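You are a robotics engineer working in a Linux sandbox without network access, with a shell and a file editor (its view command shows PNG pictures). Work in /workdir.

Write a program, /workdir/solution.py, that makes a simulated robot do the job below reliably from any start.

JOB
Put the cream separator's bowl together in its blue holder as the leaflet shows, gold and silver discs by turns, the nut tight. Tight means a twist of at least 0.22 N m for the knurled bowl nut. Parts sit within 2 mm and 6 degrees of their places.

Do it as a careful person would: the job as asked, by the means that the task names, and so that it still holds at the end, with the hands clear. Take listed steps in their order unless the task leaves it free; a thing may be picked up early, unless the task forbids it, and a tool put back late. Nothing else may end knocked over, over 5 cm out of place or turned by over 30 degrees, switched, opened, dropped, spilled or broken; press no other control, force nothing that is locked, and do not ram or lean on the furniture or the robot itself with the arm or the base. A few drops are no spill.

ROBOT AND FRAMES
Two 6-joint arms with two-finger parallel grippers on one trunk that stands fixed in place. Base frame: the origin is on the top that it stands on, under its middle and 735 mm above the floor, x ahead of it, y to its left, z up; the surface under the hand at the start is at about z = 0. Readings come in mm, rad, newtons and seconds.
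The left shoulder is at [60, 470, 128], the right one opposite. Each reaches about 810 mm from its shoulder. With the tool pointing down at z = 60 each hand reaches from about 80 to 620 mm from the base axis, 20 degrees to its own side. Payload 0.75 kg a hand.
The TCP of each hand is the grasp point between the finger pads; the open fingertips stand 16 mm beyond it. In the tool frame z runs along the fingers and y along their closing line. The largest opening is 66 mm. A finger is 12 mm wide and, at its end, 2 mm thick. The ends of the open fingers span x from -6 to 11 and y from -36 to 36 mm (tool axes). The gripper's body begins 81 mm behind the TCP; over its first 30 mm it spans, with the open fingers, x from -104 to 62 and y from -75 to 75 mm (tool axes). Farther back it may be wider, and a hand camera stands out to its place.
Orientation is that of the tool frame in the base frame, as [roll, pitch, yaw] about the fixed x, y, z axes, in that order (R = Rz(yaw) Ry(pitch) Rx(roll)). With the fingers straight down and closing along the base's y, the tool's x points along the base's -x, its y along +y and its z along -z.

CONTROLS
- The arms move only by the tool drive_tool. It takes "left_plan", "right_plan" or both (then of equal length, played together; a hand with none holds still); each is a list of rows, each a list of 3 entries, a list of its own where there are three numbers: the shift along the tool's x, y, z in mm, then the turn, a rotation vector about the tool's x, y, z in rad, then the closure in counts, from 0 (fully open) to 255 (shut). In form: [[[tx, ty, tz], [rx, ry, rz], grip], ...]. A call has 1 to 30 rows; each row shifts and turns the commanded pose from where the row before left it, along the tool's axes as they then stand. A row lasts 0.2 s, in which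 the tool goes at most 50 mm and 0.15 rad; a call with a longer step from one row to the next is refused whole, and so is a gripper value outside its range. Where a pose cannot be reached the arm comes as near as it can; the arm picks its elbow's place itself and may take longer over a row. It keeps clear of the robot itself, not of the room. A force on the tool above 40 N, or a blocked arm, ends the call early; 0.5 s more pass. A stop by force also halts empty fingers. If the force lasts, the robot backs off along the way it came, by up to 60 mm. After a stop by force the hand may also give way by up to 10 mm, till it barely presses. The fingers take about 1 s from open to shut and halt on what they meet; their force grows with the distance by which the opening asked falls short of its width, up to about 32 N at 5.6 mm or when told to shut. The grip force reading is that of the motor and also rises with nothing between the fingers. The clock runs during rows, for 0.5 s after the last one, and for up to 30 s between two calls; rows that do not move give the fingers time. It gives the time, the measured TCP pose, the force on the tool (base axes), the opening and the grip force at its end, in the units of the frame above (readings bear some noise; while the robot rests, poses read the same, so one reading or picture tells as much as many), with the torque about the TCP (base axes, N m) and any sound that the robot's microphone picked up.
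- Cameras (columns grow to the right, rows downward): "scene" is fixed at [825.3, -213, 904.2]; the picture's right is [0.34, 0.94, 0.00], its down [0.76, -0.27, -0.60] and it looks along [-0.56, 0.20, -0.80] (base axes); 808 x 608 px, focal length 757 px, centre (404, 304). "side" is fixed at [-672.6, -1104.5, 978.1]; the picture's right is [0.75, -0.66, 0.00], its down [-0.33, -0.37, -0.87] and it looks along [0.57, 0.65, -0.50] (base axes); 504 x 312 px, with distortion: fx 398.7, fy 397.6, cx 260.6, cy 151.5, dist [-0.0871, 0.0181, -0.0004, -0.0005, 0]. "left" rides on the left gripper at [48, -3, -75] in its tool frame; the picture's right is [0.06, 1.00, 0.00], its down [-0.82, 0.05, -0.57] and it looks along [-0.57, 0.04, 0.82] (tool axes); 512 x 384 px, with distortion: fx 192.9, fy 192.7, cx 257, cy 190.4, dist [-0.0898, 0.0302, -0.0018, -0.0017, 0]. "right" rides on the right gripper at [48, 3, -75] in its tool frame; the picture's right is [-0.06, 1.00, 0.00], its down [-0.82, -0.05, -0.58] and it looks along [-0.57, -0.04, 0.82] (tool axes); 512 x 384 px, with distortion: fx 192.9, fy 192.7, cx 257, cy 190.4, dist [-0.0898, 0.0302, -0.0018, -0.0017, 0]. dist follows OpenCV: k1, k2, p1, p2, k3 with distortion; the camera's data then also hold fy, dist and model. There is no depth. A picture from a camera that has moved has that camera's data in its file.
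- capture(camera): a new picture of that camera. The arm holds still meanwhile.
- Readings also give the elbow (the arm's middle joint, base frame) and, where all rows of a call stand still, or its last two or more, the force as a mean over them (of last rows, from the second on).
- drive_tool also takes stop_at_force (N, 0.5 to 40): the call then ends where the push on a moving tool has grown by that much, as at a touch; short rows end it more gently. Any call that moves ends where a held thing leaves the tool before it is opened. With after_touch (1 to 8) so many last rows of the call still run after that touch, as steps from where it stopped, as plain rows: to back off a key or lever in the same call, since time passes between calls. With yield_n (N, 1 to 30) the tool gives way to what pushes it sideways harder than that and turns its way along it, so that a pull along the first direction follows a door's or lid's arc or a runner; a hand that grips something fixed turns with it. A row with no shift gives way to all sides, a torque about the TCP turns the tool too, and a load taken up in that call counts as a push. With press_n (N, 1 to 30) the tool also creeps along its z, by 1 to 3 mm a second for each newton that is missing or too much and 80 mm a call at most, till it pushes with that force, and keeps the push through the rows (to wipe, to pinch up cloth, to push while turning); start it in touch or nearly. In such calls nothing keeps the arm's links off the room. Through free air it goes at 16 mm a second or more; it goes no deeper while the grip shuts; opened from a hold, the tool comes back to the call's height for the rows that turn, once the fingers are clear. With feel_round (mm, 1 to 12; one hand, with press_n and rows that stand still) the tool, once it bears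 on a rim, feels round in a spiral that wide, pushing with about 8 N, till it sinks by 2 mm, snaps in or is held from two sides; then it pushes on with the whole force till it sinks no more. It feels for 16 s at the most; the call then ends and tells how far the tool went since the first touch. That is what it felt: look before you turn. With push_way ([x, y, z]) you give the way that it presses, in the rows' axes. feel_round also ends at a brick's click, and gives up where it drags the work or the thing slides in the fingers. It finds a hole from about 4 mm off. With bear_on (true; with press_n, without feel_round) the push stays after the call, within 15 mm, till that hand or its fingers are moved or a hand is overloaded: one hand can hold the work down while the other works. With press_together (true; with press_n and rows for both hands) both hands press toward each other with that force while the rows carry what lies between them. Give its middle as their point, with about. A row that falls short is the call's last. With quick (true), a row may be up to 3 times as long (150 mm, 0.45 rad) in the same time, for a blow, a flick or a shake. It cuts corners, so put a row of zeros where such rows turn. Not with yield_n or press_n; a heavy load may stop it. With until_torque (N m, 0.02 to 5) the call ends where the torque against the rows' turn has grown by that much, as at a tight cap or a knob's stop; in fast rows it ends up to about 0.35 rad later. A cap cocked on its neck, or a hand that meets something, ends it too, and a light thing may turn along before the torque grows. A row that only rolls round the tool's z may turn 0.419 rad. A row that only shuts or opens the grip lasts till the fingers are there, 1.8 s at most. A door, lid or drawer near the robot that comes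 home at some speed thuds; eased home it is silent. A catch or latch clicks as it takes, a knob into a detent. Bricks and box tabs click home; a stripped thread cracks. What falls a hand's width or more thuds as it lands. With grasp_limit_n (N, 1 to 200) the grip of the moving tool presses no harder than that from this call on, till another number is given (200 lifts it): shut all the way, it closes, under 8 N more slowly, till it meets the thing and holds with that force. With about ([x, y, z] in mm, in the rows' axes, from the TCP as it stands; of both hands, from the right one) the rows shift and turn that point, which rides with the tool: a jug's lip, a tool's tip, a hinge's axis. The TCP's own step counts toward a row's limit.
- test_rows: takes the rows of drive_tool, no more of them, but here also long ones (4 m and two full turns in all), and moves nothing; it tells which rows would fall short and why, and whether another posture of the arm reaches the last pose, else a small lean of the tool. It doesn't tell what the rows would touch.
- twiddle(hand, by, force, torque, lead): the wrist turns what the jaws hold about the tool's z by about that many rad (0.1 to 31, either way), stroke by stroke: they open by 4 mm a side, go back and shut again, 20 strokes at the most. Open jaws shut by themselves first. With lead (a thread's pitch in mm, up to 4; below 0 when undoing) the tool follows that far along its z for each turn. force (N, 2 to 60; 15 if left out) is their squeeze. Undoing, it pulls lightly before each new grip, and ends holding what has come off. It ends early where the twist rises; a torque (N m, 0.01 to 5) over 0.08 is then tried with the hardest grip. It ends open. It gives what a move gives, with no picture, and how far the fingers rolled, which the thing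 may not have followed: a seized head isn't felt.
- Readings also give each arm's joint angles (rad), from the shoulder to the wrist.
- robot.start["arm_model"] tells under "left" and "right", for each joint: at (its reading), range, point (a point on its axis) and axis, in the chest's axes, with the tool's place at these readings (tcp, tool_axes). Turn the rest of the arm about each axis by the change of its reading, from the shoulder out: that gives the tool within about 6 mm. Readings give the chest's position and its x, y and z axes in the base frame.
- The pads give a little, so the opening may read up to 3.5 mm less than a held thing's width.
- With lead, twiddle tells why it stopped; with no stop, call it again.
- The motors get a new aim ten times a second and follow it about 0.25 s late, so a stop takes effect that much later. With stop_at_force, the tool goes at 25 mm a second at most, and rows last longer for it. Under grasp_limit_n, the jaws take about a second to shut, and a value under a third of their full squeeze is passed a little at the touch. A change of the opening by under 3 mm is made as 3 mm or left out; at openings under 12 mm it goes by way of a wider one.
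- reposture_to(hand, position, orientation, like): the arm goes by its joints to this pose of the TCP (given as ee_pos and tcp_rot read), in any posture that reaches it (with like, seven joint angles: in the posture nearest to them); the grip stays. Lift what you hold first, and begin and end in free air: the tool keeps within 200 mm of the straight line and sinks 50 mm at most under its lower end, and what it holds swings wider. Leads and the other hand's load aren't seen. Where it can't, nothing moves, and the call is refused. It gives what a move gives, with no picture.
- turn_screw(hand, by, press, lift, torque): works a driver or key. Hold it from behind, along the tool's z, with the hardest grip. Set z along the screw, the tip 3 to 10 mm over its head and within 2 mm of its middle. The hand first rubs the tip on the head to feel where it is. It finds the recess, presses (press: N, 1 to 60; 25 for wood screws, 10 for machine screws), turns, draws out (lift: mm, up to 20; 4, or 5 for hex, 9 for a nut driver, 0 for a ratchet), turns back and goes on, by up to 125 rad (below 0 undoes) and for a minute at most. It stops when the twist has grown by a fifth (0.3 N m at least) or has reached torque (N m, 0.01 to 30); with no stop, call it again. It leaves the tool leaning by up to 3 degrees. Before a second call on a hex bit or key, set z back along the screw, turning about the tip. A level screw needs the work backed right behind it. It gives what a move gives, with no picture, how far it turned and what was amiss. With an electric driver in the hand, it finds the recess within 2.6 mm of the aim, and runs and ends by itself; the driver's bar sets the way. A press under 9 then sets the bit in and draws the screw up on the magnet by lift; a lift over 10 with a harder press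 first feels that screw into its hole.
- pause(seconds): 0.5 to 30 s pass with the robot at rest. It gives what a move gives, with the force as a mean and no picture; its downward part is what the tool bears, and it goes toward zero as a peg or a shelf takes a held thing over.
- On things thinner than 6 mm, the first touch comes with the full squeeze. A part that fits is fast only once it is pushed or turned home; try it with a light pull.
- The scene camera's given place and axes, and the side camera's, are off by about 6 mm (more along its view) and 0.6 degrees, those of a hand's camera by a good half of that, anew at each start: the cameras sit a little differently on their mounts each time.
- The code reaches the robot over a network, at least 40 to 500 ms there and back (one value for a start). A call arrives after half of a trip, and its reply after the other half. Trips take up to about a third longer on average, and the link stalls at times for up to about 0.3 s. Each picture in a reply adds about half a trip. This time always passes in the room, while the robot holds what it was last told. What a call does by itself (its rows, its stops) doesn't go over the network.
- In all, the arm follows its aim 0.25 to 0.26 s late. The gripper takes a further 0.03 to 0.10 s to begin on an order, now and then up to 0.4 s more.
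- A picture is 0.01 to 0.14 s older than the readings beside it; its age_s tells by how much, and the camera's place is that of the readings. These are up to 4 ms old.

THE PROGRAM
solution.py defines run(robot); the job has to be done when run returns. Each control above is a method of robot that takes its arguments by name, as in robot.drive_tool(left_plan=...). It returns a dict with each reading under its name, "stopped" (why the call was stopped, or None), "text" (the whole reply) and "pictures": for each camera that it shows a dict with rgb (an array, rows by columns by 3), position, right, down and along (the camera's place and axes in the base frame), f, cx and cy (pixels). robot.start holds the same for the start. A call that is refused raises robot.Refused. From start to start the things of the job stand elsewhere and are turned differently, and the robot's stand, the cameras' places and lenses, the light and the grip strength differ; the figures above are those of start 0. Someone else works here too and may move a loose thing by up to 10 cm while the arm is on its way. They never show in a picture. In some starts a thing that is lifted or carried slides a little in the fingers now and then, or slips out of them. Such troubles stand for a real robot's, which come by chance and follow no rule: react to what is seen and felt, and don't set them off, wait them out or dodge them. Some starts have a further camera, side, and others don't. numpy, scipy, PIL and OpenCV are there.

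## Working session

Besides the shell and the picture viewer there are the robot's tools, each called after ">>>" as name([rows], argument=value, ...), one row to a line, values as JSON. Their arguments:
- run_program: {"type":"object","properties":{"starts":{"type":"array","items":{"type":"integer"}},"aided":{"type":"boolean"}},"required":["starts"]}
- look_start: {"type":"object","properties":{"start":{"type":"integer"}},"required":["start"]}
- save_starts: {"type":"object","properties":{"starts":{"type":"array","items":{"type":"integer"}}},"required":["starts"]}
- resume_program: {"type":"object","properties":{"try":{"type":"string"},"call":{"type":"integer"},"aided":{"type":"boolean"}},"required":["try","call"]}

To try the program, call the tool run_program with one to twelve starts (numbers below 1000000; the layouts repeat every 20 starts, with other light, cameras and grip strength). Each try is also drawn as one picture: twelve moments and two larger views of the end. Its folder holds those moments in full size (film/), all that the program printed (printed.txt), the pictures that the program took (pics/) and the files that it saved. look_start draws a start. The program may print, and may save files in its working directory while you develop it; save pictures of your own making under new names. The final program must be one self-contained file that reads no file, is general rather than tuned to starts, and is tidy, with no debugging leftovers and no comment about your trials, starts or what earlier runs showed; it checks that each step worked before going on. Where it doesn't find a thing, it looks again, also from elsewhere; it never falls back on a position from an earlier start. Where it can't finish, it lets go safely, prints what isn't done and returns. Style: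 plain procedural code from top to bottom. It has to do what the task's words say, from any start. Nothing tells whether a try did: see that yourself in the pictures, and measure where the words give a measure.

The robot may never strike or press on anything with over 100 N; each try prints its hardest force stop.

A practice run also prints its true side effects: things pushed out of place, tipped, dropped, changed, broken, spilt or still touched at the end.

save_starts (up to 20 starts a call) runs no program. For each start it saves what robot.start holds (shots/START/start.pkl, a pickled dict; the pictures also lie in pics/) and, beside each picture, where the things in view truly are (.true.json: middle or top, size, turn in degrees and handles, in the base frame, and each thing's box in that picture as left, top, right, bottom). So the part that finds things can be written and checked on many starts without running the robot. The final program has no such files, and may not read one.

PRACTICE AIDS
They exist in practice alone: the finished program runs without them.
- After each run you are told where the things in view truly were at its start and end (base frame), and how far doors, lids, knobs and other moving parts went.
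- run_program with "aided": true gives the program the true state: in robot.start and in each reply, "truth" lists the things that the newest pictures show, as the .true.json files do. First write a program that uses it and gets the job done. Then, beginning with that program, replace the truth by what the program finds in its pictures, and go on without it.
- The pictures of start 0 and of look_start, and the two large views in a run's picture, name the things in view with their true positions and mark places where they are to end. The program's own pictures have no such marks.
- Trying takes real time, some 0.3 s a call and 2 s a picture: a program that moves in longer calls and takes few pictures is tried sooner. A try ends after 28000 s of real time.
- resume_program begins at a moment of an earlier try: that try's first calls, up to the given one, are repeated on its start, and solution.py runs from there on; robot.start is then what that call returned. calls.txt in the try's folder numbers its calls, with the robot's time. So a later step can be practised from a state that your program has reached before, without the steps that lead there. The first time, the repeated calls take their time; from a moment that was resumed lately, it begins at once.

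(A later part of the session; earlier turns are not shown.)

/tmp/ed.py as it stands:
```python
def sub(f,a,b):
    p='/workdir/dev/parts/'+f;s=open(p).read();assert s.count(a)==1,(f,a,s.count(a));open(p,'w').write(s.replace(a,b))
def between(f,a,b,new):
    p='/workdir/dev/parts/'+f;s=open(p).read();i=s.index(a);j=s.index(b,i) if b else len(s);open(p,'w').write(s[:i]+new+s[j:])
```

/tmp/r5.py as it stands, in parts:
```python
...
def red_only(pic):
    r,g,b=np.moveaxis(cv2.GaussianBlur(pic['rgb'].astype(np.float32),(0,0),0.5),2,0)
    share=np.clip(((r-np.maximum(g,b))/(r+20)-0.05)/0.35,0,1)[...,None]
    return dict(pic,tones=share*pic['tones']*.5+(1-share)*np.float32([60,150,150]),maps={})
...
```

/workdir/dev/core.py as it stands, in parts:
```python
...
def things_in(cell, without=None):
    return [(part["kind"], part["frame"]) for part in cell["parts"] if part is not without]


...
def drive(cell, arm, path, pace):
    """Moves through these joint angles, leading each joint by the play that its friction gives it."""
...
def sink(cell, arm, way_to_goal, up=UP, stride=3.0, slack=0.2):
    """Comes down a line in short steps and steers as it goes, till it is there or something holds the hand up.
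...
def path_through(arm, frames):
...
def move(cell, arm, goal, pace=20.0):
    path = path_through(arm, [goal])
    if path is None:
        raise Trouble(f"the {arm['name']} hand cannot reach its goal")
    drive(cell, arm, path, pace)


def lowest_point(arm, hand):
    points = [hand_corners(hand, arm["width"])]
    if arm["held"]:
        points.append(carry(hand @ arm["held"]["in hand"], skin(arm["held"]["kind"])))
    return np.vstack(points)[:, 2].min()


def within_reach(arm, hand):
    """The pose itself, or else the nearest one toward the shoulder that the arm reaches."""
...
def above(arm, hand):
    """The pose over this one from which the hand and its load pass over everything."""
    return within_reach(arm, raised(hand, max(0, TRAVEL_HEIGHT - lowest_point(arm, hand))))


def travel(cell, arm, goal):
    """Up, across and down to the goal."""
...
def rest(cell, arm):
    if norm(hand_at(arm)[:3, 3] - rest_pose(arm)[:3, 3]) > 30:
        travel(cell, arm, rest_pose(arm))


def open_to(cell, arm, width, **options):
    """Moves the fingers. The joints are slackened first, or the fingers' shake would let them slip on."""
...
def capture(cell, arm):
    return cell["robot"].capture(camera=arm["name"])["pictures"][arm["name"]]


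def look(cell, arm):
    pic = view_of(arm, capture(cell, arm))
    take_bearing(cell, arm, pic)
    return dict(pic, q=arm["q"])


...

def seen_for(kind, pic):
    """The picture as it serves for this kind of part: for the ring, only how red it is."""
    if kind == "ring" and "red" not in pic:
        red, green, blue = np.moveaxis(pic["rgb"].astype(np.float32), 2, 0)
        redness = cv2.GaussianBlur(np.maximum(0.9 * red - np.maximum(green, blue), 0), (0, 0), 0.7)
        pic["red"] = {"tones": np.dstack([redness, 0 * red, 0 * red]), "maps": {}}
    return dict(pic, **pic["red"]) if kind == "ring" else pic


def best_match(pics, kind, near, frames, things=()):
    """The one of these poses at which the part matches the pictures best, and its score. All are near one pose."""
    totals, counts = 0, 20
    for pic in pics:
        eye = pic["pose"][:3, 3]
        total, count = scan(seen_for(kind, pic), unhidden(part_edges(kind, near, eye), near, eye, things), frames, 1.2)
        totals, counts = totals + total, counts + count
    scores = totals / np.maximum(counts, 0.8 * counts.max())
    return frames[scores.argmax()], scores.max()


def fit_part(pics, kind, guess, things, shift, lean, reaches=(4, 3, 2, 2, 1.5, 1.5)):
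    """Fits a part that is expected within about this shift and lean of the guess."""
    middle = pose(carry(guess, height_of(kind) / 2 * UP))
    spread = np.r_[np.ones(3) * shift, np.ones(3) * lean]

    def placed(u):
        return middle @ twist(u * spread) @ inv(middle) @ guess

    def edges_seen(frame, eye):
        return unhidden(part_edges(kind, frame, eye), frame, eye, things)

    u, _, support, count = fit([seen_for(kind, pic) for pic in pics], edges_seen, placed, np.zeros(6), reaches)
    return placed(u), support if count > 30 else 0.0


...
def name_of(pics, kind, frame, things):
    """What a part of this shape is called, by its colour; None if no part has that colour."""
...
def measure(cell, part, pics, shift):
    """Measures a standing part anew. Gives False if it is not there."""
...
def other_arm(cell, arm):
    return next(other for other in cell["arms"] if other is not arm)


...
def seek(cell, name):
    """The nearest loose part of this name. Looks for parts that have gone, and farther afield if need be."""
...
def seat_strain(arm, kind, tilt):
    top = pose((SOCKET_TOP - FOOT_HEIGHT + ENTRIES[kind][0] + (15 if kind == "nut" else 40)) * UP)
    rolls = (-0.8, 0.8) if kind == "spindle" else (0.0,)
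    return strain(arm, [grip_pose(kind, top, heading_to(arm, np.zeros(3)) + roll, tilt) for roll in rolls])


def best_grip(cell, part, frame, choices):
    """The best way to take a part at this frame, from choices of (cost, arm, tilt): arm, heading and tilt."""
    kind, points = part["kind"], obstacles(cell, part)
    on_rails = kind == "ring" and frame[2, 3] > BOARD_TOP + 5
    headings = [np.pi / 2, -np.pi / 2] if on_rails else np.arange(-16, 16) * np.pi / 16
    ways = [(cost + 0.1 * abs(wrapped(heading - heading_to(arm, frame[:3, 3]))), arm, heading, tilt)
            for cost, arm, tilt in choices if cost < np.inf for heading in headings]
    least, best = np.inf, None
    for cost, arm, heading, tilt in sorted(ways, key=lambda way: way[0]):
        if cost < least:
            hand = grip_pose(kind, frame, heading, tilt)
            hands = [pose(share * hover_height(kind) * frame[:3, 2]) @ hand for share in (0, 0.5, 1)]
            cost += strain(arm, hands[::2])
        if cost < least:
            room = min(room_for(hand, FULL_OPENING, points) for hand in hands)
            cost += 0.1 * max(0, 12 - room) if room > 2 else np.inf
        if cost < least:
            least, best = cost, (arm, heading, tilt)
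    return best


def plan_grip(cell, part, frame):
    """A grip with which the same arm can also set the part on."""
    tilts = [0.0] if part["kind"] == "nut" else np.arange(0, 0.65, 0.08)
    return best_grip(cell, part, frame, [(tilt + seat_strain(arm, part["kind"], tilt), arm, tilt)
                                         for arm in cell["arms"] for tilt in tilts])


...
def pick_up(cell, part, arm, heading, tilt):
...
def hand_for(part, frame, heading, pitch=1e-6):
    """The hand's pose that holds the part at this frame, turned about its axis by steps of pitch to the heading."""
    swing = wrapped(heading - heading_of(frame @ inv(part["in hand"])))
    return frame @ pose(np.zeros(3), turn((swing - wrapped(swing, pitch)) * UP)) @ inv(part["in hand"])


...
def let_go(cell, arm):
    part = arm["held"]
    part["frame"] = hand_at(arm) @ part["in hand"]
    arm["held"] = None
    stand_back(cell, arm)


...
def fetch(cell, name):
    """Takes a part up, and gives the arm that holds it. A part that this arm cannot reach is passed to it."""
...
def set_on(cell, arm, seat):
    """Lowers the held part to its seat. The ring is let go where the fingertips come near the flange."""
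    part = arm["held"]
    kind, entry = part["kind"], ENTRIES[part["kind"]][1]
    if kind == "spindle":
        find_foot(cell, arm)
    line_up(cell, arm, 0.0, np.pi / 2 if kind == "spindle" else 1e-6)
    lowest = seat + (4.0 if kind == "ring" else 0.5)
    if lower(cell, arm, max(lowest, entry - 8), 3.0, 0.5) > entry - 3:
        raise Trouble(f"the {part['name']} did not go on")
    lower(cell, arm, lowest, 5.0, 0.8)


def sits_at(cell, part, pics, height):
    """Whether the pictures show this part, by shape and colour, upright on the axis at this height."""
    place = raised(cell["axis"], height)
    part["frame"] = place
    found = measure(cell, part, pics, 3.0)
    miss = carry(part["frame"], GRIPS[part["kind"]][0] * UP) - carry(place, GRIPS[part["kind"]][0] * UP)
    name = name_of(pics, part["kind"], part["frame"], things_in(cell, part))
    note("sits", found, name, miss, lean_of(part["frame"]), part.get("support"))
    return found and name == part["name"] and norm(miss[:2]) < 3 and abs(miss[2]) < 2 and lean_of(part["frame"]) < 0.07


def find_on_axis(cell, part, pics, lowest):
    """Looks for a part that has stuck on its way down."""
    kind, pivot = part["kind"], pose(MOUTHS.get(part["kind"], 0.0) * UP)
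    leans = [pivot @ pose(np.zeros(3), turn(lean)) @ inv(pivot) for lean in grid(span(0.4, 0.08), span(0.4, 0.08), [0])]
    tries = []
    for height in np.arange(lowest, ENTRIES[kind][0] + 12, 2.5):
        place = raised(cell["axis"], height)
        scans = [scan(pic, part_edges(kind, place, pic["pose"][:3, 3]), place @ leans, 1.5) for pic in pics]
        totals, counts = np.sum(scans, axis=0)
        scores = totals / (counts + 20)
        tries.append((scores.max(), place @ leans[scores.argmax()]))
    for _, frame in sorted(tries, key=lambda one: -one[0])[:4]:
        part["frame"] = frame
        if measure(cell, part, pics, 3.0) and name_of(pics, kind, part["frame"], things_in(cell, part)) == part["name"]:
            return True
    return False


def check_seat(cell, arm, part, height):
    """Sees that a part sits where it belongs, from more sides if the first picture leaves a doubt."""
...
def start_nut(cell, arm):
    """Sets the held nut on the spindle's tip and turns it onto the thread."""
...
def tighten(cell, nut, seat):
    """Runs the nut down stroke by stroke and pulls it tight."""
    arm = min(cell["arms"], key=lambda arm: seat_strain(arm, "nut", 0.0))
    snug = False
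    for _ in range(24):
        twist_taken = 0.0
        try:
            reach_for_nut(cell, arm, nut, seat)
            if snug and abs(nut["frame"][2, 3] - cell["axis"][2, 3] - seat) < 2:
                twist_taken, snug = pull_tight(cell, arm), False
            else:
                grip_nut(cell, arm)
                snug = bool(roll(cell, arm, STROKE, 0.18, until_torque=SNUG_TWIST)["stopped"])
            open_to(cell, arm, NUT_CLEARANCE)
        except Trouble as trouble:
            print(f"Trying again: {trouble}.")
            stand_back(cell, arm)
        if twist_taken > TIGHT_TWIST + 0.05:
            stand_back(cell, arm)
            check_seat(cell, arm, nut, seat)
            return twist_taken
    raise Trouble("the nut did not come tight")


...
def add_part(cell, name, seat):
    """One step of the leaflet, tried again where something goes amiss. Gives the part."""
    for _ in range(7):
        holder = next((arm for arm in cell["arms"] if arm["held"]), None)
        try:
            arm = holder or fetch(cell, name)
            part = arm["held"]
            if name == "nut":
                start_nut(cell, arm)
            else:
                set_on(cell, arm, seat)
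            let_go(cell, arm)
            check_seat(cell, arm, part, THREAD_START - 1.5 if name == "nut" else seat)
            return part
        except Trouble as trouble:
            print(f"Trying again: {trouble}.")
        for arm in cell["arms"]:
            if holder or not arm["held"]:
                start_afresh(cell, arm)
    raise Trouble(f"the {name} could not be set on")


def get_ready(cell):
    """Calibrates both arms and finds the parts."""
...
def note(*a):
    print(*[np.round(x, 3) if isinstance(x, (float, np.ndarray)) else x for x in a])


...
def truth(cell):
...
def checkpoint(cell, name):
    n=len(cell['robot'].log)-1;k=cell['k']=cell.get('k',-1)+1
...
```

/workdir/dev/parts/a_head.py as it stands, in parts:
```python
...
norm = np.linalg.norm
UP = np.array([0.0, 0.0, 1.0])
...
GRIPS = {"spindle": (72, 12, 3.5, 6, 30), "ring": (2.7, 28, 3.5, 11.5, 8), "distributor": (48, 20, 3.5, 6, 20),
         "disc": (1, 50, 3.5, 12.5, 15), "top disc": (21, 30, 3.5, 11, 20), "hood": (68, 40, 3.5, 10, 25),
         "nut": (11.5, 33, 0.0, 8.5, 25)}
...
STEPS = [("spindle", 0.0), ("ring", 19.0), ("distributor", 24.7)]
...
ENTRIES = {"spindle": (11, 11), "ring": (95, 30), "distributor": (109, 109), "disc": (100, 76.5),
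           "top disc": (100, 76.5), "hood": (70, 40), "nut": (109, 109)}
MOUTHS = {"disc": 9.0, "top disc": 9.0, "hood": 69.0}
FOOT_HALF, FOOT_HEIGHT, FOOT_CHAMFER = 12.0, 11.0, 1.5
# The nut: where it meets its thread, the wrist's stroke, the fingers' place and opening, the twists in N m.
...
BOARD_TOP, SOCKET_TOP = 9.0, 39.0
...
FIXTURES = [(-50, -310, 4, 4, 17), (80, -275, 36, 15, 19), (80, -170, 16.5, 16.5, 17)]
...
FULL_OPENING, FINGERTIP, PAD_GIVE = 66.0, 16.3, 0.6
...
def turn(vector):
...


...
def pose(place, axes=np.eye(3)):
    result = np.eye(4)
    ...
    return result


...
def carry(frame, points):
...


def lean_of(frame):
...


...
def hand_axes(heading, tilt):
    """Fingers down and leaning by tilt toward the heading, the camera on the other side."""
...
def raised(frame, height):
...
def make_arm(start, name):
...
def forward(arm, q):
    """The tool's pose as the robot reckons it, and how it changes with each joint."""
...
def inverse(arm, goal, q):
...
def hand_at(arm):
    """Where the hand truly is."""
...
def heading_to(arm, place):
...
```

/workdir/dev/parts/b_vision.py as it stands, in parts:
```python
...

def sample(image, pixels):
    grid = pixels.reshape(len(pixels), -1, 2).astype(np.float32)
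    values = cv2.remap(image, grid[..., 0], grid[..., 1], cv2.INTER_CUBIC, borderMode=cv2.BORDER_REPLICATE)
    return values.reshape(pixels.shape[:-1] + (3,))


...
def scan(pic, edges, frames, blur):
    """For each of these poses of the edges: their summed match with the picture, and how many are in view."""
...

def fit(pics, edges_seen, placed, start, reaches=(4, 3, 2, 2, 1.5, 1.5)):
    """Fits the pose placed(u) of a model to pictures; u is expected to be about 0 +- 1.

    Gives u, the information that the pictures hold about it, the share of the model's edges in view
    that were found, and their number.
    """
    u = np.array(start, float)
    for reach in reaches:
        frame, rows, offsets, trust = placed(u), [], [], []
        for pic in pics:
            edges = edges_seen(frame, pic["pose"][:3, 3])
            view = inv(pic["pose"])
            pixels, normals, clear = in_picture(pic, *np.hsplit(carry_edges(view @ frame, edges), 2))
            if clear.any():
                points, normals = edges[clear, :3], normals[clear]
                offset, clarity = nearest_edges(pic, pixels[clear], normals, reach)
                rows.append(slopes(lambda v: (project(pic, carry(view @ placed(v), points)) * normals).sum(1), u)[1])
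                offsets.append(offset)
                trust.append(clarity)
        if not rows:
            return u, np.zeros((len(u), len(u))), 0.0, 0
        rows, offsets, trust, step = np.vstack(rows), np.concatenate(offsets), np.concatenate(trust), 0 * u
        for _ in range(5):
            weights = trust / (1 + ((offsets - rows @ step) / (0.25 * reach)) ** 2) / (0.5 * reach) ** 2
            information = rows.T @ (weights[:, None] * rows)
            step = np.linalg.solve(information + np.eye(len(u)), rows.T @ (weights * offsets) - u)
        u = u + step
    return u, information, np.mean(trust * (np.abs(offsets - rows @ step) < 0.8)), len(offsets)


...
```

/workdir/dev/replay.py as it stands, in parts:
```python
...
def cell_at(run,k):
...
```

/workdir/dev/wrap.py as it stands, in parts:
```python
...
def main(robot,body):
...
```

```bash
cd /workdir; python3 - <<'P'
import sys;sys.path.insert(0,'/tmp')
from ed import *
between('e_find.py','def seen_for(','def best_match(','')
sub('e_find.py','scan(seen_for(kind, pic), unhidden','scan(pic, unhidden')
sub('e_find.py','fit([seen_for(kind, pic) for pic in pics], edges_seen','fit(pics, edges_seen')
sub('b_vision.py','''def sample(image''','''def red_only(pic):
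    """The picture with no edges but those of red things."""
    red, green, blue = np.moveaxis(pic["rgb"].astype(np.float32), 2, 0)
    redness = cv2.GaussianBlur(np.maximum(0.9 * red - np.maximum(green, blue), 0), (0, 0), 0.7)
    return dict(pic, tones=np.dstack([redness, 0 * red, 0 * red]), maps={})


def sample(image''')
between('g_fit.py','def sits_at(','def find_on_axis(','''def spread_ring(cell, arm):
    """Pushes a ring that has caught on the spindle's step off it, by opening the fingers inside it, crosswise."""
    rest(cell, other_arm(cell, arm))
    for roll in (-np.pi / 4, np.pi / 4):
        axes = hand_axes(heading_to(arm, np.zeros(3)) + roll, 0.0)
        goal = pose(carry(cell["axis"], SPINDLE_STEP * UP) - axes @ [2.5, 0, FINGERTIP], axes)
        if arm["width"] > 50:
            travel(cell, arm, raised(goal, 95))
        open_to(cell, arm, 28.0)
        for height in (50, 18):
            move(cell, arm, raised(goal, height), 8.0)
            look(cell, arm)
        sink(cell, arm, lambda: (raised(goal, -1.5) - hand_at(arm))[:3, 3], UP, 2.5)
        note("spread", (goal - hand_at(arm))[:3, 3])
        open_to(cell, arm, 47.0)
        move(cell, arm, raised(hand_at(arm), 30), 6.0)
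    open_to(cell, arm, FULL_OPENING)


def sits_at(cell, part, pics, height):
    """Whether the pictures show this part, by shape and colour, upright on the axis at this height."""
    kind, place = part["kind"], raised(cell["axis"], height)
    part["frame"] = place
    found = measure(cell, part, [red_only(pic) for pic in pics] if kind == "ring" else pics, 3.0)
    miss = carry(part["frame"], GRIPS[kind][0] * UP) - carry(place, GRIPS[kind][0] * UP)
    name = name_of(pics, kind, part["frame"], things_in(cell, part))
    note("sits", found, name, miss, lean_of(part["frame"]), part.get("support"))
    upright_there = norm(miss[:2]) < 3 and -3 < miss[2] < 2 and lean_of(part["frame"]) < (0.08 if kind == "nut" else 0.05)
    return found and part["support"] > 0.6 and name == part["name"] and upright_there


''')
sub('g_fit.py','''            arm = holder or fetch(cell, name)
            part = arm["held"]
            if name == "nut":
                start_nut(cell, arm)
            else:
                set_on(cell, arm, seat)
            let_go(cell, arm)
''','''            part = holder["held"] if holder else seek(cell, name)
            if name == "ring" and not holder and norm(part["frame"][:2, 3]) < 11:
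                arm = upright_arm(cell)
                spread_ring(cell, arm)
            else:
                arm = holder or fetch(cell, name)
                part = arm["held"]
                if name == "nut":
                    start_nut(cell, arm)
                else:
                    set_on(cell, arm, seat)
                let_go(cell, arm)
''')
sub('g_fit.py','''    arm = min(cell["arms"], key=lambda arm: seat_strain(arm, "nut", 0.0))
    snug = False
''','''    arm, snug = upright_arm(cell), False
''')
sub('f_grip.py','''def best_grip(''','''def upright_arm(cell):
    """The arm that best reaches the bowl with its fingers straight down."""
    return min(cell["arms"], key=lambda arm: seat_strain(arm, "nut", 0.0))


def best_grip(''')
sub('f_grip.py','''    on_rails = kind == "ring" and frame[2, 3] > BOARD_TOP + 5
''','''    on_rails = kind == "ring" and frame[2, 3] > BOARD_TOP + 5 and norm(frame[:2, 3] - FIXTURES[1][:2]) < 25
''')
sub('a_head.py','FOOT_HALF, FOOT_HEIGHT, FOOT_CHAMFER = 12.0, 11.0, 1.5','FOOT_HALF, FOOT_HEIGHT, FOOT_CHAMFER, SPINDLE_STEP = 12.0, 11.0, 1.5, 25.1')
sub('g_fit.py','''    lowest = seat + (4.0 if kind == "ring" else 0.5)''','''    lowest = seat + (3.5 if kind == "ring" else 0.5)''')
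P
sh dev/build.sh
cat > dev/drop.py <<'P'
import sys; sys.path.insert(0,'/workdir/dev')
import wrap,core
from core import *
def body(robot):
    cell = {"robot": robot, "arms": [make_arm(robot.start, name) for name in ("left", "right")],
            "axis": pose((SOCKET_TOP - FOOT_HEIGHT) * UP), "parts": [], "lost": []}
    rng=np.random.default_rng(int(abs(robot.start['left_ee_pos'][0]*1000+robot.start['right_ee_pos'][1]*77)))
    H=np.array([t['centre'] for t in robot.start['truth'] if 'holder' in t['name']][0])*[1,1,0]
    get_ready(cell);checkpoint(cell,'spindle');add_part(cell,*STEPS[0]);checkpoint(cell,'ring')
    if rng.random()<.5:
        arm=fetch(cell,'ring');part=arm['held'];ax=cell['axis'];a=rng.uniform(0,7);cell['axis']=pose([4.5*np.cos(a),4.5*np.sin(a),2])@ax
        print('OFFSET');set_on(cell,arm,19.0);let_go(cell,arm);cell['axis']=ax;look(cell,arm);truth(cell)
        try: check_seat(cell,arm,part,19.0)
        except Trouble as t: print(t);add_part(cell,*STEPS[1])
    else: add_part(cell,*STEPS[1])
    for name,seat in STEPS[2:]:
        try:
            checkpoint(cell,name)
            part=seek(cell,name);choices=[(tilt,arm,tilt) for arm in cell['arms'] for tilt in np.arange(0,.65,.08)]
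            grip=plan_grip(cell,part,part['frame']) or best_grip(cell,part,part['frame'],choices)
            pick_up(cell,part,*grip);arm=grip[0];rest(cell,other_arm(cell,arm))
            goal=within_reach(arm,hand_for(part,raised(cell['axis'],ENTRIES[part['kind']][0]+40),heading_to(arm,np.zeros(3))))
            low=rng.random()<.5 and 'disc' in name;hand=hand_at(arm)
            if low:
                up=raised(hand,max(0,68-lowest_point(arm,hand)));w=hand[:2,3]/norm(hand[:2,3])
                mid=pose(np.r_[w*105,up[2,3]],goal[:3,:3]);corners=[up,mid,pose(np.r_[w*105,goal[2,3]],goal[:3,:3]),goal]
            else: corners=[above(arm,hand),above(arm,goal),goal]
            path=path_through(arm,corners);path=path[:1+int(rng.random()*(len(path)-1))]
            drive(cell,arm,path,28.0);f=hand_at(arm)@part['in hand'];arm['held']=None;open_to(cell,arm,66.0)
            cell['parts']=[p for p in cell['parts'] if p is not part]
            rest(cell,arm);r=robot.capture(camera='scene')
            T=r['truth'];old=cell.get('T',robot.start['truth']);cell['T']=T
            new=[t for t in T if all(norm(np.array(t['centre'])-o['centre'])>3 for o in old if o['name']==t['name']) and norm((np.array(t['centre'])-H)[:2])>2]
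            print('DROP',name,'low' if low else 'high',f[:3,3].round(),'->',[(t['name'].split()[0],(np.array(t['centre'])-H).round().astype(int).tolist(),t['tilt']) for t in new])
        except (Trouble,TypeError) as t:
            print('skip',name,t)
            for arm in cell['arms']:
                arm['held']=None
                if arm['grip']: open_to(cell,arm,66.0)
    checkpoint(cell,'end')
def run(robot): wrap.main(robot,body)
P
cp dev/drop.py solution.py
cat > /tmp/dry.py <<'P'
import sys,os; sys.path.insert(0,'/workdir/dev');os.chdir('/tmp')
from replay import *
from core import *
np.set_printoptions(precision=1,suppress=True,linewidth=200)
import core;core.note=lambda *a:None
for run in ('027_start101','027_start103','027_start102'):
    cell=cell_at(run,1);r=cell['robot']
    def call(**kw):
        n=[k for k in kw if 'plan' in k];rep=dict(r.L[r.i-1][2]);rep['stopped']=None
        if n:
            a=[a for a in cell['arms'] if a['name']==n[0][:-5]][0];f=forward(a,a['q'])[0];q=a['q']
            for t,w,g in kw[n[0]]: f=f@pose(t,turn(w));q=inverse(a,f,q)
            rep[a['name']+'_ee_pos']=f[:3,3];rep[a['name']+'_tcp_rot']=Rotation.from_matrix(f[:3,:3]).as_euler('xyz');rep[a['name']+'_joint angles']=np.insert(q,2,0);rep[a['name']+'_width']=66*(1-g/255)
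        return rep
    r.drive_tool=call;core.look=lambda c,a:None
    for a in cell['arms']: a['mount_errors']=[]
    spread_ring(cell,upright_arm(cell));print('ok',upright_arm(cell)['name'],hand_at(upright_arm(cell))[:3,3])
P
python3 /tmp/dry.py 2>&1 | tail
```

```text
ok left [ 1.  -0.5 88.9]
ok right [ 2.5  4.5 93. ]
ok right [-0.5  0.2 89.3]
```

>>> run_program(starts=[121,122,123,125,129,133,134,135,136,137], aided=true)

```text
start 121: the program ran to its end; ended at 702 s after 393 calls; force stops 0; side effects: none; picture: runs/028_start121/film.png
truly, at the start (base frame, mm): bowl spindle middle [457.0, 82.0, 64.0], turned 57.0 degrees; sealing ring middle [415.0, -210.0, 22.0], turned -90.0 degrees; milk distributor middle [367.0, -374.0, 39.0], turned -142.0 degrees; pipped disc middle [340.0, 320.0, 32.0], turned -90.0 degrees; plain disc middle [250.0, 235.0, 32.0], turned -90.0 degrees; pipped disc middle [250.0, 405.0, 32.0], turned -90.0 degrees; plain disc middle [340.0, 235.0, 32.0], turned -90.0 degrees; pipped disc middle [430.0, 320.0, 32.0], turned -90.0 degrees; plain disc middle [340.0, 405.0, 32.0], turned -90.0 degrees; pipped disc middle [430.0, 235.0, 32.0], turned -90.0 degrees; plain disc middle [250.0, 320.0, 32.0], turned -90.0 degrees; necked top disc middle [430.0, 405.0, 39.0], turned -90.0 degrees; bowl hood middle [239.0, -124.0, 46.0], turned -179.0 degrees; knurled bowl nut middle [263.0, -201.0, 18.0], turned 132.0 degrees; separator bowl holder middle [335.0, 65.0, 24.0], turned -90.0 degrees; separator parts board middle [345.0, 65.0, 20.0], turned -90.0 degrees
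truly, at the end (base frame, mm): bowl spindle middle [335.0, 65.0, 83.0], turned 90.0 degrees; sealing ring middle [334.0, 65.0, 50.0], turned -120.0 degrees; milk distributor middle [354.0, -248.0, 39.0], turned -140.0 degrees; pipped disc middle [326.0, 173.0, 20.0], turned -123.0 degrees; plain disc middle [249.0, 235.0, 32.0], turned -91.0 degrees; pipped disc middle [338.0, 66.0, 59.0], turned -126.0 degrees; plain disc middle [328.0, 167.0, 15.0], turned -102.0 degrees; pipped disc middle [428.0, 320.0, 32.0], turned -85.0 degrees; plain disc middle [338.0, 161.0, 24.0], turned -131.0 degrees; pipped disc middle [387.0, 166.0, 15.0], turned -137.0 degrees; plain disc middle [249.0, 320.0, 32.0], turned -89.0 degrees; necked top disc middle [374.0, 313.0, 28.0], turned -91.0 degrees; bowl hood middle [239.0, -118.0, 46.0], turned -179.0 degrees; knurled bowl nut middle [261.0, -203.0, 18.0], turned 134.0 degrees; separator bowl holder middle [335.0, 65.0, 24.0], turned -90.0 degrees; separator parts board middle [345.0, 65.0, 20.0], turned -90.0 degrees
None calls 394 cpu 79

start 122: the program ran to its end; ended at 595 s after 341 calls; force stops 0; side effects: none; picture: runs/028_start122/film.png
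truly, at the start (base frame, mm): bowl spindle middle [360.0, -206.0, 64.0], turned 96.0 degrees; sealing ring middle [415.0, -360.0, 22.0], turned -90.0 degrees; milk distributor middle [481.0, -519.0, 39.0], turned 5.0 degrees; pipped disc middle [340.0, 170.0, 32.0], turned -90.0 degrees; plain disc middle [250.0, 85.0, 32.0], turned -90.0 degrees; pipped disc middle [250.0, 255.0, 32.0], turned -90.0 degrees; plain disc middle [340.0, 85.0, 32.0], turned -90.0 degrees; pipped disc middle [430.0, 170.0, 32.0], turned -90.0 degrees; plain disc middle [340.0, 255.0, 32.0], turned -90.0 degrees; pipped disc middle [430.0, 85.0, 32.0], turned -90.0 degrees; plain disc middle [250.0, 170.0, 32.0], turned -90.0 degrees; necked top disc middle [430.0, 255.0, 39.0], turned -90.0 degrees; bowl hood middle [234.0, -229.0, 46.0], turned -34.0 degrees; knurled bowl nut middle [269.0, -353.0, 18.0], turned 145.0 degrees; separator bowl holder middle [335.0, -85.0, 24.0], turned -90.0 degrees; separator parts board middle [345.0, -85.0, 20.0], turned -90.0 degrees
truly, at the end (base frame, mm): 
None calls 342 cpu 99

start 123: the program ran to its end; ended at 677 s after 346 calls; force stops 0; side effects: none; picture: runs/028_start123/film.png
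truly, at the start (base frame, mm): bowl spindle middle [459.0, -94.0, 64.0], turned -40.0 degrees; sealing ring middle [415.0, -310.0, 22.0], turned -90.0 degrees; milk distributor middle [307.0, -433.0, 39.0], turned 68.0 degrees; pipped disc middle [340.0, 220.0, 32.0], turned -90.0 degrees; plain disc middle [250.0, 135.0, 32.0], turned -90.0 degrees; pipped disc middle [250.0, 305.0, 32.0], turned -90.0 degrees; plain disc middle [340.0, 135.0, 32.0], turned -90.0 degrees; pipped disc middle [430.0, 220.0, 32.0], turned -90.0 degrees; plain disc middle [340.0, 305.0, 32.0], turned -90.0 degrees; pipped disc middle [430.0, 135.0, 32.0], turned -90.0 degrees; plain disc middle [250.0, 220.0, 32.0], turned -90.0 degrees; necked top disc middle [430.0, 305.0, 39.0], turned -90.0 degrees; bowl hood middle [222.0, -207.0, 46.0], turned -67.0 degrees; knurled bowl nut middle [292.0, -302.0, 18.0], turned 45.0 degrees; separator bowl holder middle [335.0, -35.0, 24.0], turned -90.0 degrees; separator parts board middle [345.0, -35.0, 20.0], turned -90.0 degrees
truly, at the end (base frame, mm): bowl spindle middle [335.0, -35.0, 83.0], turned 0.0 degrees; sealing ring middle [335.0, -35.0, 50.0], turned -123.0 degrees; milk distributor middle [302.0, -433.0, 39.0], turned 67.0 degrees; pipped disc middle [344.0, 111.0, 32.0], turned -109.0 degrees; plain disc middle [249.0, 136.0, 32.0], turned -91.0 degrees; pipped disc middle [309.0, 63.0, 21.0], turned -106.0 degrees; plain disc middle [338.0, 138.0, 34.0], turned -87.0 degrees; pipped disc middle [413.0, 197.0, 29.0], turned -82.0 degrees; plain disc middle [343.0, 105.0, 32.0], turned -118.0 degrees; pipped disc middle [387.0, 61.0, 15.0], turned -104.0 degrees; plain disc middle [297.0, 74.0, 15.0], turned -96.0 degrees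; necked top disc middle [362.0, 64.0, 28.0], turned -129.0 degrees; bowl hood middle [249.0, -176.0, 40.0], turned -26.0 degrees; knurled bowl nut middle [276.0, -313.0, 18.0], turned 47.0 degrees; separator bowl holder middle [335.0, -35.0, 24.0], turned -90.0 degrees; separator parts board middle [345.0, -35.0, 20.0], turned -90.0 degrees
None calls 347 cpu 87

start 125: the program ran to its end; ended at 553 s after 333 calls; force stops 0; side effects: none; picture: runs/028_start125/film.png
truly, at the start (base frame, mm): bowl spindle middle [461.0, -156.0, 64.0], turned 102.0 degrees; sealing ring middle [415.0, -360.0, 22.0], turned -90.0 degrees; milk distributor middle [455.0, -437.0, 39.0], turned 125.0 degrees; pipped disc middle [340.0, 170.0, 32.0], turned -90.0 degrees; plain disc middle [250.0, 85.0, 32.0], turned -90.0 degrees; pipped disc middle [250.0, 255.0, 32.0], turned -90.0 degrees; plain disc middle [340.0, 85.0, 32.0], turned -90.0 degrees; pipped disc middle [430.0, 170.0, 32.0], turned -90.0 degrees; plain disc middle [340.0, 255.0, 32.0], turned -90.0 degrees; pipped disc middle [430.0, 85.0, 32.0], turned -90.0 degrees; plain disc middle [250.0, 170.0, 32.0], turned -90.0 degrees; necked top disc middle [430.0, 255.0, 39.0], turned -90.0 degrees; bowl hood middle [293.0, -238.0, 46.0], turned -56.0 degrees; knurled bowl nut middle [272.0, -420.0, 18.0], turned -143.0 degrees; separator bowl holder middle [335.0, -85.0, 24.0], turned -90.0 degrees; separator parts board middle [345.0, -85.0, 20.0], turned -90.0 degrees
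truly, at the end (base frame, mm): bowl spindle middle [335.0, -85.0, 83.0], turned -180.0 degrees; sealing ring middle [334.0, -86.0, 50.0], turned -127.0 degrees; milk distributor middle [451.0, -439.0, 39.0], turned 128.0 degrees; pipped disc middle [302.0, 65.0, 15.0], turned -149.0 degrees; plain disc middle [284.0, 12.0, 15.0], turned -103.0 degrees; pipped disc middle [291.0, 101.0, 22.0], turned -121.0 degrees; plain disc middle [334.0, -86.0, 57.0], turned -77.0 degrees; pipped disc middle [334.0, -88.0, 62.0], turned -91.0 degrees; plain disc middle [339.0, 31.0, 15.0], turned -123.0 degrees; pipped disc middle [428.0, 85.0, 32.0], turned -90.0 degrees; plain disc middle [248.0, 171.0, 32.0], turned -76.0 degrees; necked top disc middle [371.0, 16.0, 28.0], turned -160.0 degrees; bowl hood middle [292.0, -269.0, 40.0], turned -8.0 degrees; knurled bowl nut middle [237.0, -367.0, 18.0], turned -96.0 degrees; separator bowl holder middle [335.0, -85.0, 24.0], turned -90.0 degrees; separator parts board middle [345.0, -85.0, 20.0], turned -90.0 degrees
None calls 334 cpu 98

start 129: the program ran to its end; ended at 718 s after 368 calls; force stops 0; side effects: none; picture: runs/028_start129/film.png
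truly, at the start (base frame, mm): bowl spindle middle [441.0, -112.0, 64.0], turned -79.0 degrees; sealing ring middle [415.0, -360.0, 22.0], turned -90.0 degrees; milk distributor middle [319.0, -394.0, 39.0], turned 75.0 degrees; pipped disc middle [340.0, 170.0, 32.0], turned -90.0 degrees; plain disc middle [250.0, 85.0, 32.0], turned -90.0 degrees; pipped disc middle [250.0, 255.0, 32.0], turned -90.0 degrees; plain disc middle [340.0, 85.0, 32.0], turned -90.0 degrees; pipped disc middle [430.0, 170.0, 32.0], turned -90.0 degrees; plain disc middle [340.0, 255.0, 32.0], turned -90.0 degrees; pipped disc middle [430.0, 85.0, 32.0], turned -90.0 degrees; plain disc middle [250.0, 170.0, 32.0], turned -90.0 degrees; necked top disc middle [430.0, 255.0, 39.0], turned -90.0 degrees; bowl hood middle [207.0, -210.0, 46.0], turned 31.0 degrees; knurled bowl nut middle [220.0, -295.0, 18.0], turned 74.0 degrees; separator bowl holder middle [335.0, -85.0, 24.0], turned -90.0 degrees; separator parts board middle [345.0, -85.0, 20.0], turned -90.0 degrees
truly, at the end (base frame, mm): bowl spindle middle [335.0, -85.0, 83.0], turned -90.0 degrees; sealing ring middle [335.0, -86.0, 50.0], turned -114.0 degrees; milk distributor middle [319.0, -348.0, 39.0], turned 83.0 degrees; pipped disc middle [259.0, 0.0, 15.0], turned -157.0 degrees; plain disc middle [248.0, 81.0, 32.0], turned -82.0 degrees; pipped disc middle [305.0, 30.0, 15.0], turned -81.0 degrees; plain disc middle [333.0, -83.0, 59.0], turned -133.0 degrees; pipped disc middle [420.0, -37.0, 15.0], turned -136.0 degrees; plain disc middle [340.0, 85.0, 32.0], turned -84.0 degrees; pipped disc middle [358.0, -32.0, 33.0], turned -109.0 degrees; plain disc middle [279.0, 83.0, 32.0], turned -103.0 degrees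; necked top disc middle [389.0, 118.0, 22.0], turned -117.0 degrees; bowl hood middle [216.0, -208.0, 46.0], turned 30.0 degrees; knurled bowl nut middle [243.0, -248.0, 18.0], turned 75.0 degrees; separator bowl holder middle [335.0, -85.0, 24.0], turned -90.0 degrees; separator parts board middle [345.0, -85.0, 20.0], turned -90.0 degrees
None calls 369 cpu 97

start 133: the program ran to its end; ended at 687 s after 330 calls; force stops 0; side effects: none; picture: runs/028_start133/film.png
truly, at the start (base frame, mm): bowl spindle middle [458.0, -145.0, 64.0], turned 28.0 degrees; sealing ring middle [415.0, -360.0, 22.0], turned -90.0 degrees; milk distributor middle [472.0, -543.0, 35.0], turned 39.0 degrees; pipped disc middle [340.0, 170.0, 32.0], turned -90.0 degrees; plain disc middle [250.0, 85.0, 32.0], turned -90.0 degrees; pipped disc middle [250.0, 255.0, 32.0], turned -90.0 degrees; plain disc middle [340.0, 85.0, 32.0], turned -90.0 degrees; pipped disc middle [430.0, 170.0, 32.0], turned -90.0 degrees; plain disc middle [340.0, 255.0, 32.0], turned -90.0 degrees; pipped disc middle [430.0, 85.0, 32.0], turned -90.0 degrees; plain disc middle [250.0, 170.0, 32.0], turned -90.0 degrees; necked top disc middle [430.0, 255.0, 39.0], turned -90.0 degrees; bowl hood middle [180.0, -226.0, 44.0], turned 148.0 degrees; knurled bowl nut middle [271.0, -351.0, 18.0], turned -153.0 degrees; separator bowl holder middle [335.0, -85.0, 24.0], turned -90.0 degrees; separator parts board middle [345.0, -85.0, 20.0], turned -90.0 degrees
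truly, at the end (base frame, mm): bowl spindle middle [335.0, -85.0, 83.0], turned 0.0 degrees; sealing ring middle [336.0, -85.0, 52.0], turned -126.0 degrees; milk distributor middle [359.0, -197.0, 39.0], turned 84.0 degrees; pipped disc middle [340.0, 61.0, 32.0], turned -81.0 degrees; plain disc middle [266.0, 52.0, 15.0], turned -97.0 degrees; pipped disc middle [286.0, 102.0, 15.0], turned -85.0 degrees; plain disc middle [339.0, 71.0, 31.0], turned -93.0 degrees; pipped disc middle [406.0, 115.0, 15.0], turned -93.0 degrees; plain disc middle [339.0, 214.0, 15.0], turned -88.0 degrees; pipped disc middle [376.0, 11.0, 15.0], turned -124.0 degrees; plain disc middle [307.0, 21.0, 15.0], turned -51.0 degrees; necked top disc middle [418.0, 214.0, 22.0], turned -92.0 degrees; bowl hood middle [64.0, 145.0, 31.0], turned 110.0 degrees; knurled bowl nut middle [270.0, -351.0, 18.0], turned -153.0 degrees; separator bowl holder middle [335.0, -85.0, 24.0], turned -90.0 degrees; separator parts board middle [345.0, -85.0, 20.0], turned -90.0 degrees
None calls 331 cpu 97

start 134: the program ran to its end; ended at 11 s after 8 calls; force stops 0; side effects: none; picture: runs/028_start134/film.png
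truly, at the start (base frame, mm): bowl spindle middle [371.0, -130.0, 64.0], turned 143.0 degrees; sealing ring middle [415.0, -260.0, 22.0], turned -90.0 degrees; milk distributor middle [491.0, -264.0, 39.0], turned -76.0 degrees; pipped disc middle [340.0, 270.0, 32.0], turned -90.0 degrees; plain disc middle [250.0, 185.0, 32.0], turned -90.0 degrees; pipped disc middle [250.0, 355.0, 32.0], turned -90.0 degrees; plain disc middle [340.0, 185.0, 32.0], turned -90.0 degrees; pipped disc middle [430.0, 270.0, 32.0], turned -90.0 degrees; plain disc middle [340.0, 355.0, 32.0], turned -90.0 degrees; pipped disc middle [430.0, 185.0, 32.0], turned -90.0 degrees; plain disc middle [250.0, 270.0, 32.0], turned -90.0 degrees; necked top disc middle [430.0, 355.0, 39.0], turned -90.0 degrees; bowl hood middle [264.0, -188.0, 46.0], turned -170.0 degrees; knurled bowl nut middle [296.0, -407.0, 18.0], turned 131.0 degrees; separator bowl holder middle [335.0, 15.0, 24.0], turned -90.0 degrees; separator parts board middle [345.0, 15.0, 20.0], turned -90.0 degrees
truly, at the end (base frame, mm): bowl spindle middle [371.0, -130.0, 64.0], turned 143.0 degrees; sealing ring middle [415.0, -260.0, 22.0], turned -90.0 degrees; milk distributor middle [491.0, -264.0, 39.0], turned -76.0 degrees; pipped disc middle [340.0, 270.0, 32.0], turned -90.0 degrees; plain disc middle [250.0, 185.0, 32.0], turned -90.0 degrees; pipped disc middle [250.0, 355.0, 32.0], turned -90.0 degrees; plain disc middle [340.0, 185.0, 32.0], turned -90.0 degrees; pipped disc middle [430.0, 270.0, 32.0], turned -90.0 degrees; plain disc middle [340.0, 355.0, 32.0], turned -90.0 degrees; pipped disc middle [430.0, 185.0, 32.0], turned -90.0 degrees; plain disc middle [250.0, 270.0, 32.0], turned -90.0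 degrees; necked top disc middle [430.0, 355.0, 39.0], turned -90.0 degrees; bowl hood middle [264.0, -188.0, 46.0], turned -170.0 degrees; knurled bowl nut middle [296.0, -407.0, 18.0], turned 131.0 degrees; separator bowl holder middle [335.0, 15.0, 24.0], turned -90.0 degrees; separator parts board middle [345.0, 15.0, 20.0], turned -90.0 degrees
EXC core.Trouble: the holder was not found by the left camera calls 9 cpu 0

start 135: the program ran to its end; ended at 631 s after 373 calls; force stops 0; side effects: none; picture: runs/028_start135/film.png
truly, at the start (base frame, mm): bowl spindle middle [427.0, -215.0, 64.0], turned 131.0 degrees; sealing ring middle [415.0, -360.0, 22.0], turned -90.0 degrees; milk distributor middle [345.0, -463.0, 39.0], turned 73.0 degrees; pipped disc middle [340.0, 170.0, 32.0], turned -90.0 degrees; plain disc middle [250.0, 85.0, 32.0], turned -90.0 degrees; pipped disc middle [250.0, 255.0, 32.0], turned -90.0 degrees; plain disc middle [340.0, 85.0, 32.0], turned -90.0 degrees; pipped disc middle [430.0, 170.0, 32.0], turned -90.0 degrees; plain disc middle [340.0, 255.0, 32.0], turned -90.0 degrees; pipped disc middle [430.0, 85.0, 32.0], turned -90.0 degrees; plain disc middle [250.0, 170.0, 32.0], turned -90.0 degrees; necked top disc middle [430.0, 255.0, 39.0], turned -90.0 degrees; bowl hood middle [245.0, -233.0, 46.0], turned -72.0 degrees; knurled bowl nut middle [287.0, -366.0, 18.0], turned 46.0 degrees; separator bowl holder middle [335.0, -85.0, 24.0], turned -90.0 degrees; separator parts board middle [345.0, -85.0, 20.0], turned -90.0 degrees
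truly, at the end (base frame, mm): bowl spindle middle [335.0, -85.0, 83.0], turned 180.0 degrees; sealing ring middle [335.0, -84.0, 50.0], turned -126.0 degrees; milk distributor middle [337.0, -330.0, 39.0], turned 96.0 degrees; pipped disc middle [337.0, 102.0, 29.0], turned -93.0 degrees; plain disc middle [250.0, 84.0, 32.0], turned -87.0 degrees; pipped disc middle [289.0, 120.0, 15.0], turned -107.0 degrees; plain disc middle [338.0, 12.0, 15.0], turned 103.0 degrees; pipped disc middle [380.0, 26.0, 21.0], turned -96.0 degrees; plain disc middle [339.0, 251.0, 32.0], turned -85.0 degrees; pipped disc middle [426.0, 82.0, 32.0], turned -81.0 degrees; plain disc middle [300.0, 13.0, 22.0], turned -84.0 degrees; necked top disc middle [385.0, 145.0, 22.0], turned -97.0 degrees; bowl hood middle [239.0, -217.0, 40.0], turned -27.0 degrees; knurled bowl nut middle [286.0, -366.0, 18.0], turned 47.0 degrees; separator bowl holder middle [335.0, -85.0, 24.0], turned -90.0 degrees; separator parts board middle [345.0, -85.0, 20.0], turned -90.0 degrees
None calls 374 cpu 102

start 136: the program ran to its end; ended at 613 s after 395 calls; force stops 0; side effects: none; picture: runs/028_start136/film.png
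truly, at the start (base frame, mm): bowl spindle middle [358.0, -110.0, 64.0], turned -16.0 degrees; sealing ring middle [415.0, -260.0, 22.0], turned -90.0 degrees; milk distributor middle [473.0, -390.0, 39.0], turned 90.0 degrees; pipped disc middle [340.0, 270.0, 32.0], turned -90.0 degrees; plain disc middle [250.0, 185.0, 32.0], turned -90.0 degrees; pipped disc middle [250.0, 355.0, 32.0], turned -90.0 degrees; plain disc middle [340.0, 185.0, 32.0], turned -90.0 degrees; pipped disc middle [430.0, 270.0, 32.0], turned -90.0 degrees; plain disc middle [340.0, 355.0, 32.0], turned -90.0 degrees; pipped disc middle [430.0, 185.0, 32.0], turned -90.0 degrees; plain disc middle [250.0, 270.0, 32.0], turned -90.0 degrees; necked top disc middle [430.0, 355.0, 39.0], turned -90.0 degrees; bowl hood middle [219.0, -189.0, 46.0], turned -158.0 degrees; knurled bowl nut middle [280.0, -350.0, 18.0], turned -110.0 degrees; separator bowl holder middle [335.0, 15.0, 24.0], turned -90.0 degrees; separator parts board middle [345.0, 15.0, 20.0], turned -90.0 degrees
truly, at the end (base frame, mm): bowl spindle middle [335.0, 15.0, 83.0], turned 0.0 degrees; sealing ring middle [336.0, 15.0, 50.0], turned -121.0 degrees; milk distributor middle [472.0, -392.0, 39.0], turned 87.0 degrees; pipped disc middle [338.0, 270.0, 32.0], turned -90.0 degrees; plain disc middle [317.0, 53.0, 46.0], turned -95.0 degrees; pipped disc middle [304.0, 125.0, 15.0], turned 89.0 degrees; plain disc middle [352.0, 116.0, 15.0], turned 97.0 degrees; pipped disc middle [401.0, 204.0, 30.0], turned -105.0 degrees; plain disc middle [381.0, 137.0, 22.0], turned -50.0 degrees; pipped disc middle [418.0, 172.0, 30.0], turned -89.0 degrees; plain disc middle [282.0, 161.0, 15.0], turned -96.0 degrees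; necked top disc middle [412.0, 281.0, 35.0], turned -108.0 degrees; bowl hood middle [213.0, -192.0, 46.0], turned -159.0 degrees; knurled bowl nut middle [317.0, -34.0, 36.0], turned -80.0 degrees; separator parts board middle [345.0, 15.0, 20.0], turned -90.0 degrees; separator bowl holder middle [335.0, 15.0, 24.0], turned -90.0 degrees
None calls 396 cpu 77

start 137: the program ran to its end; ended at 811 s after 386 calls; force stops 0; side effects: none; picture: runs/028_start137/film.png
truly, at the start (base frame, mm): bowl spindle middle [376.0, -216.0, 64.0], turned 87.0 degrees; sealing ring middle [415.0, -310.0, 22.0], turned -90.0 degrees; milk distributor middle [325.0, -440.0, 39.0], turned 75.0 degrees; pipped disc middle [340.0, 220.0, 32.0], turned -90.0 degrees; plain disc middle [250.0, 135.0, 32.0], turned -90.0 degrees; pipped disc middle [250.0, 305.0, 32.0], turned -90.0 degrees; plain disc middle [340.0, 135.0, 32.0], turned -90.0 degrees; pipped disc middle [430.0, 220.0, 32.0], turned -90.0 degrees; plain disc middle [340.0, 305.0, 32.0], turned -90.0 degrees; pipped disc middle [430.0, 135.0, 32.0], turned -90.0 degrees; plain disc middle [250.0, 220.0, 32.0], turned -90.0 degrees; necked top disc middle [430.0, 305.0, 39.0], turned -90.0 degrees; bowl hood middle [252.0, -174.0, 46.0], turned 162.0 degrees; knurled bowl nut middle [272.0, -310.0, 18.0], turned 163.0 degrees; separator bowl holder middle [335.0, -35.0, 24.0], turned -90.0 degrees; separator parts board middle [345.0, -35.0, 20.0], turned -90.0 degrees
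truly, at the end (base frame, mm): bowl spindle middle [335.0, -35.0, 83.0], turned 90.0 degrees; sealing ring middle [335.0, -35.0, 50.0], turned -124.0 degrees; milk distributor middle [312.0, -411.0, 39.0], turned 77.0 degrees; pipped disc middle [342.0, 219.0, 32.0], turned -100.0 degrees; plain disc middle [251.0, 134.0, 32.0], turned -91.0 degrees; pipped disc middle [309.0, 69.0, 15.0], turned -78.0 degrees; plain disc middle [318.0, 185.0, 15.0], turned 145.0 degrees; pipped disc middle [375.0, 74.0, 15.0], turned -105.0 degrees; plain disc middle [334.0, 289.0, 29.0], turned -91.0 degrees; pipped disc middle [422.0, 120.0, 30.0], turned -54.0 degrees; plain disc middle [268.0, 151.0, 29.0], turned -87.0 degrees; necked top disc middle [386.0, 168.0, 22.0], turned -112.0 degrees; bowl hood middle [135.0, -174.0, 33.0], turned -6.0 degrees; knurled bowl nut middle [270.0, -308.0, 18.0], turned 172.0 degrees; separator bowl holder middle [335.0, -35.0, 24.0], turned -90.0 degrees; separator parts board middle [345.0, -35.0, 20.0], turned -90.0 degrees
None calls 387 cpu 88
```

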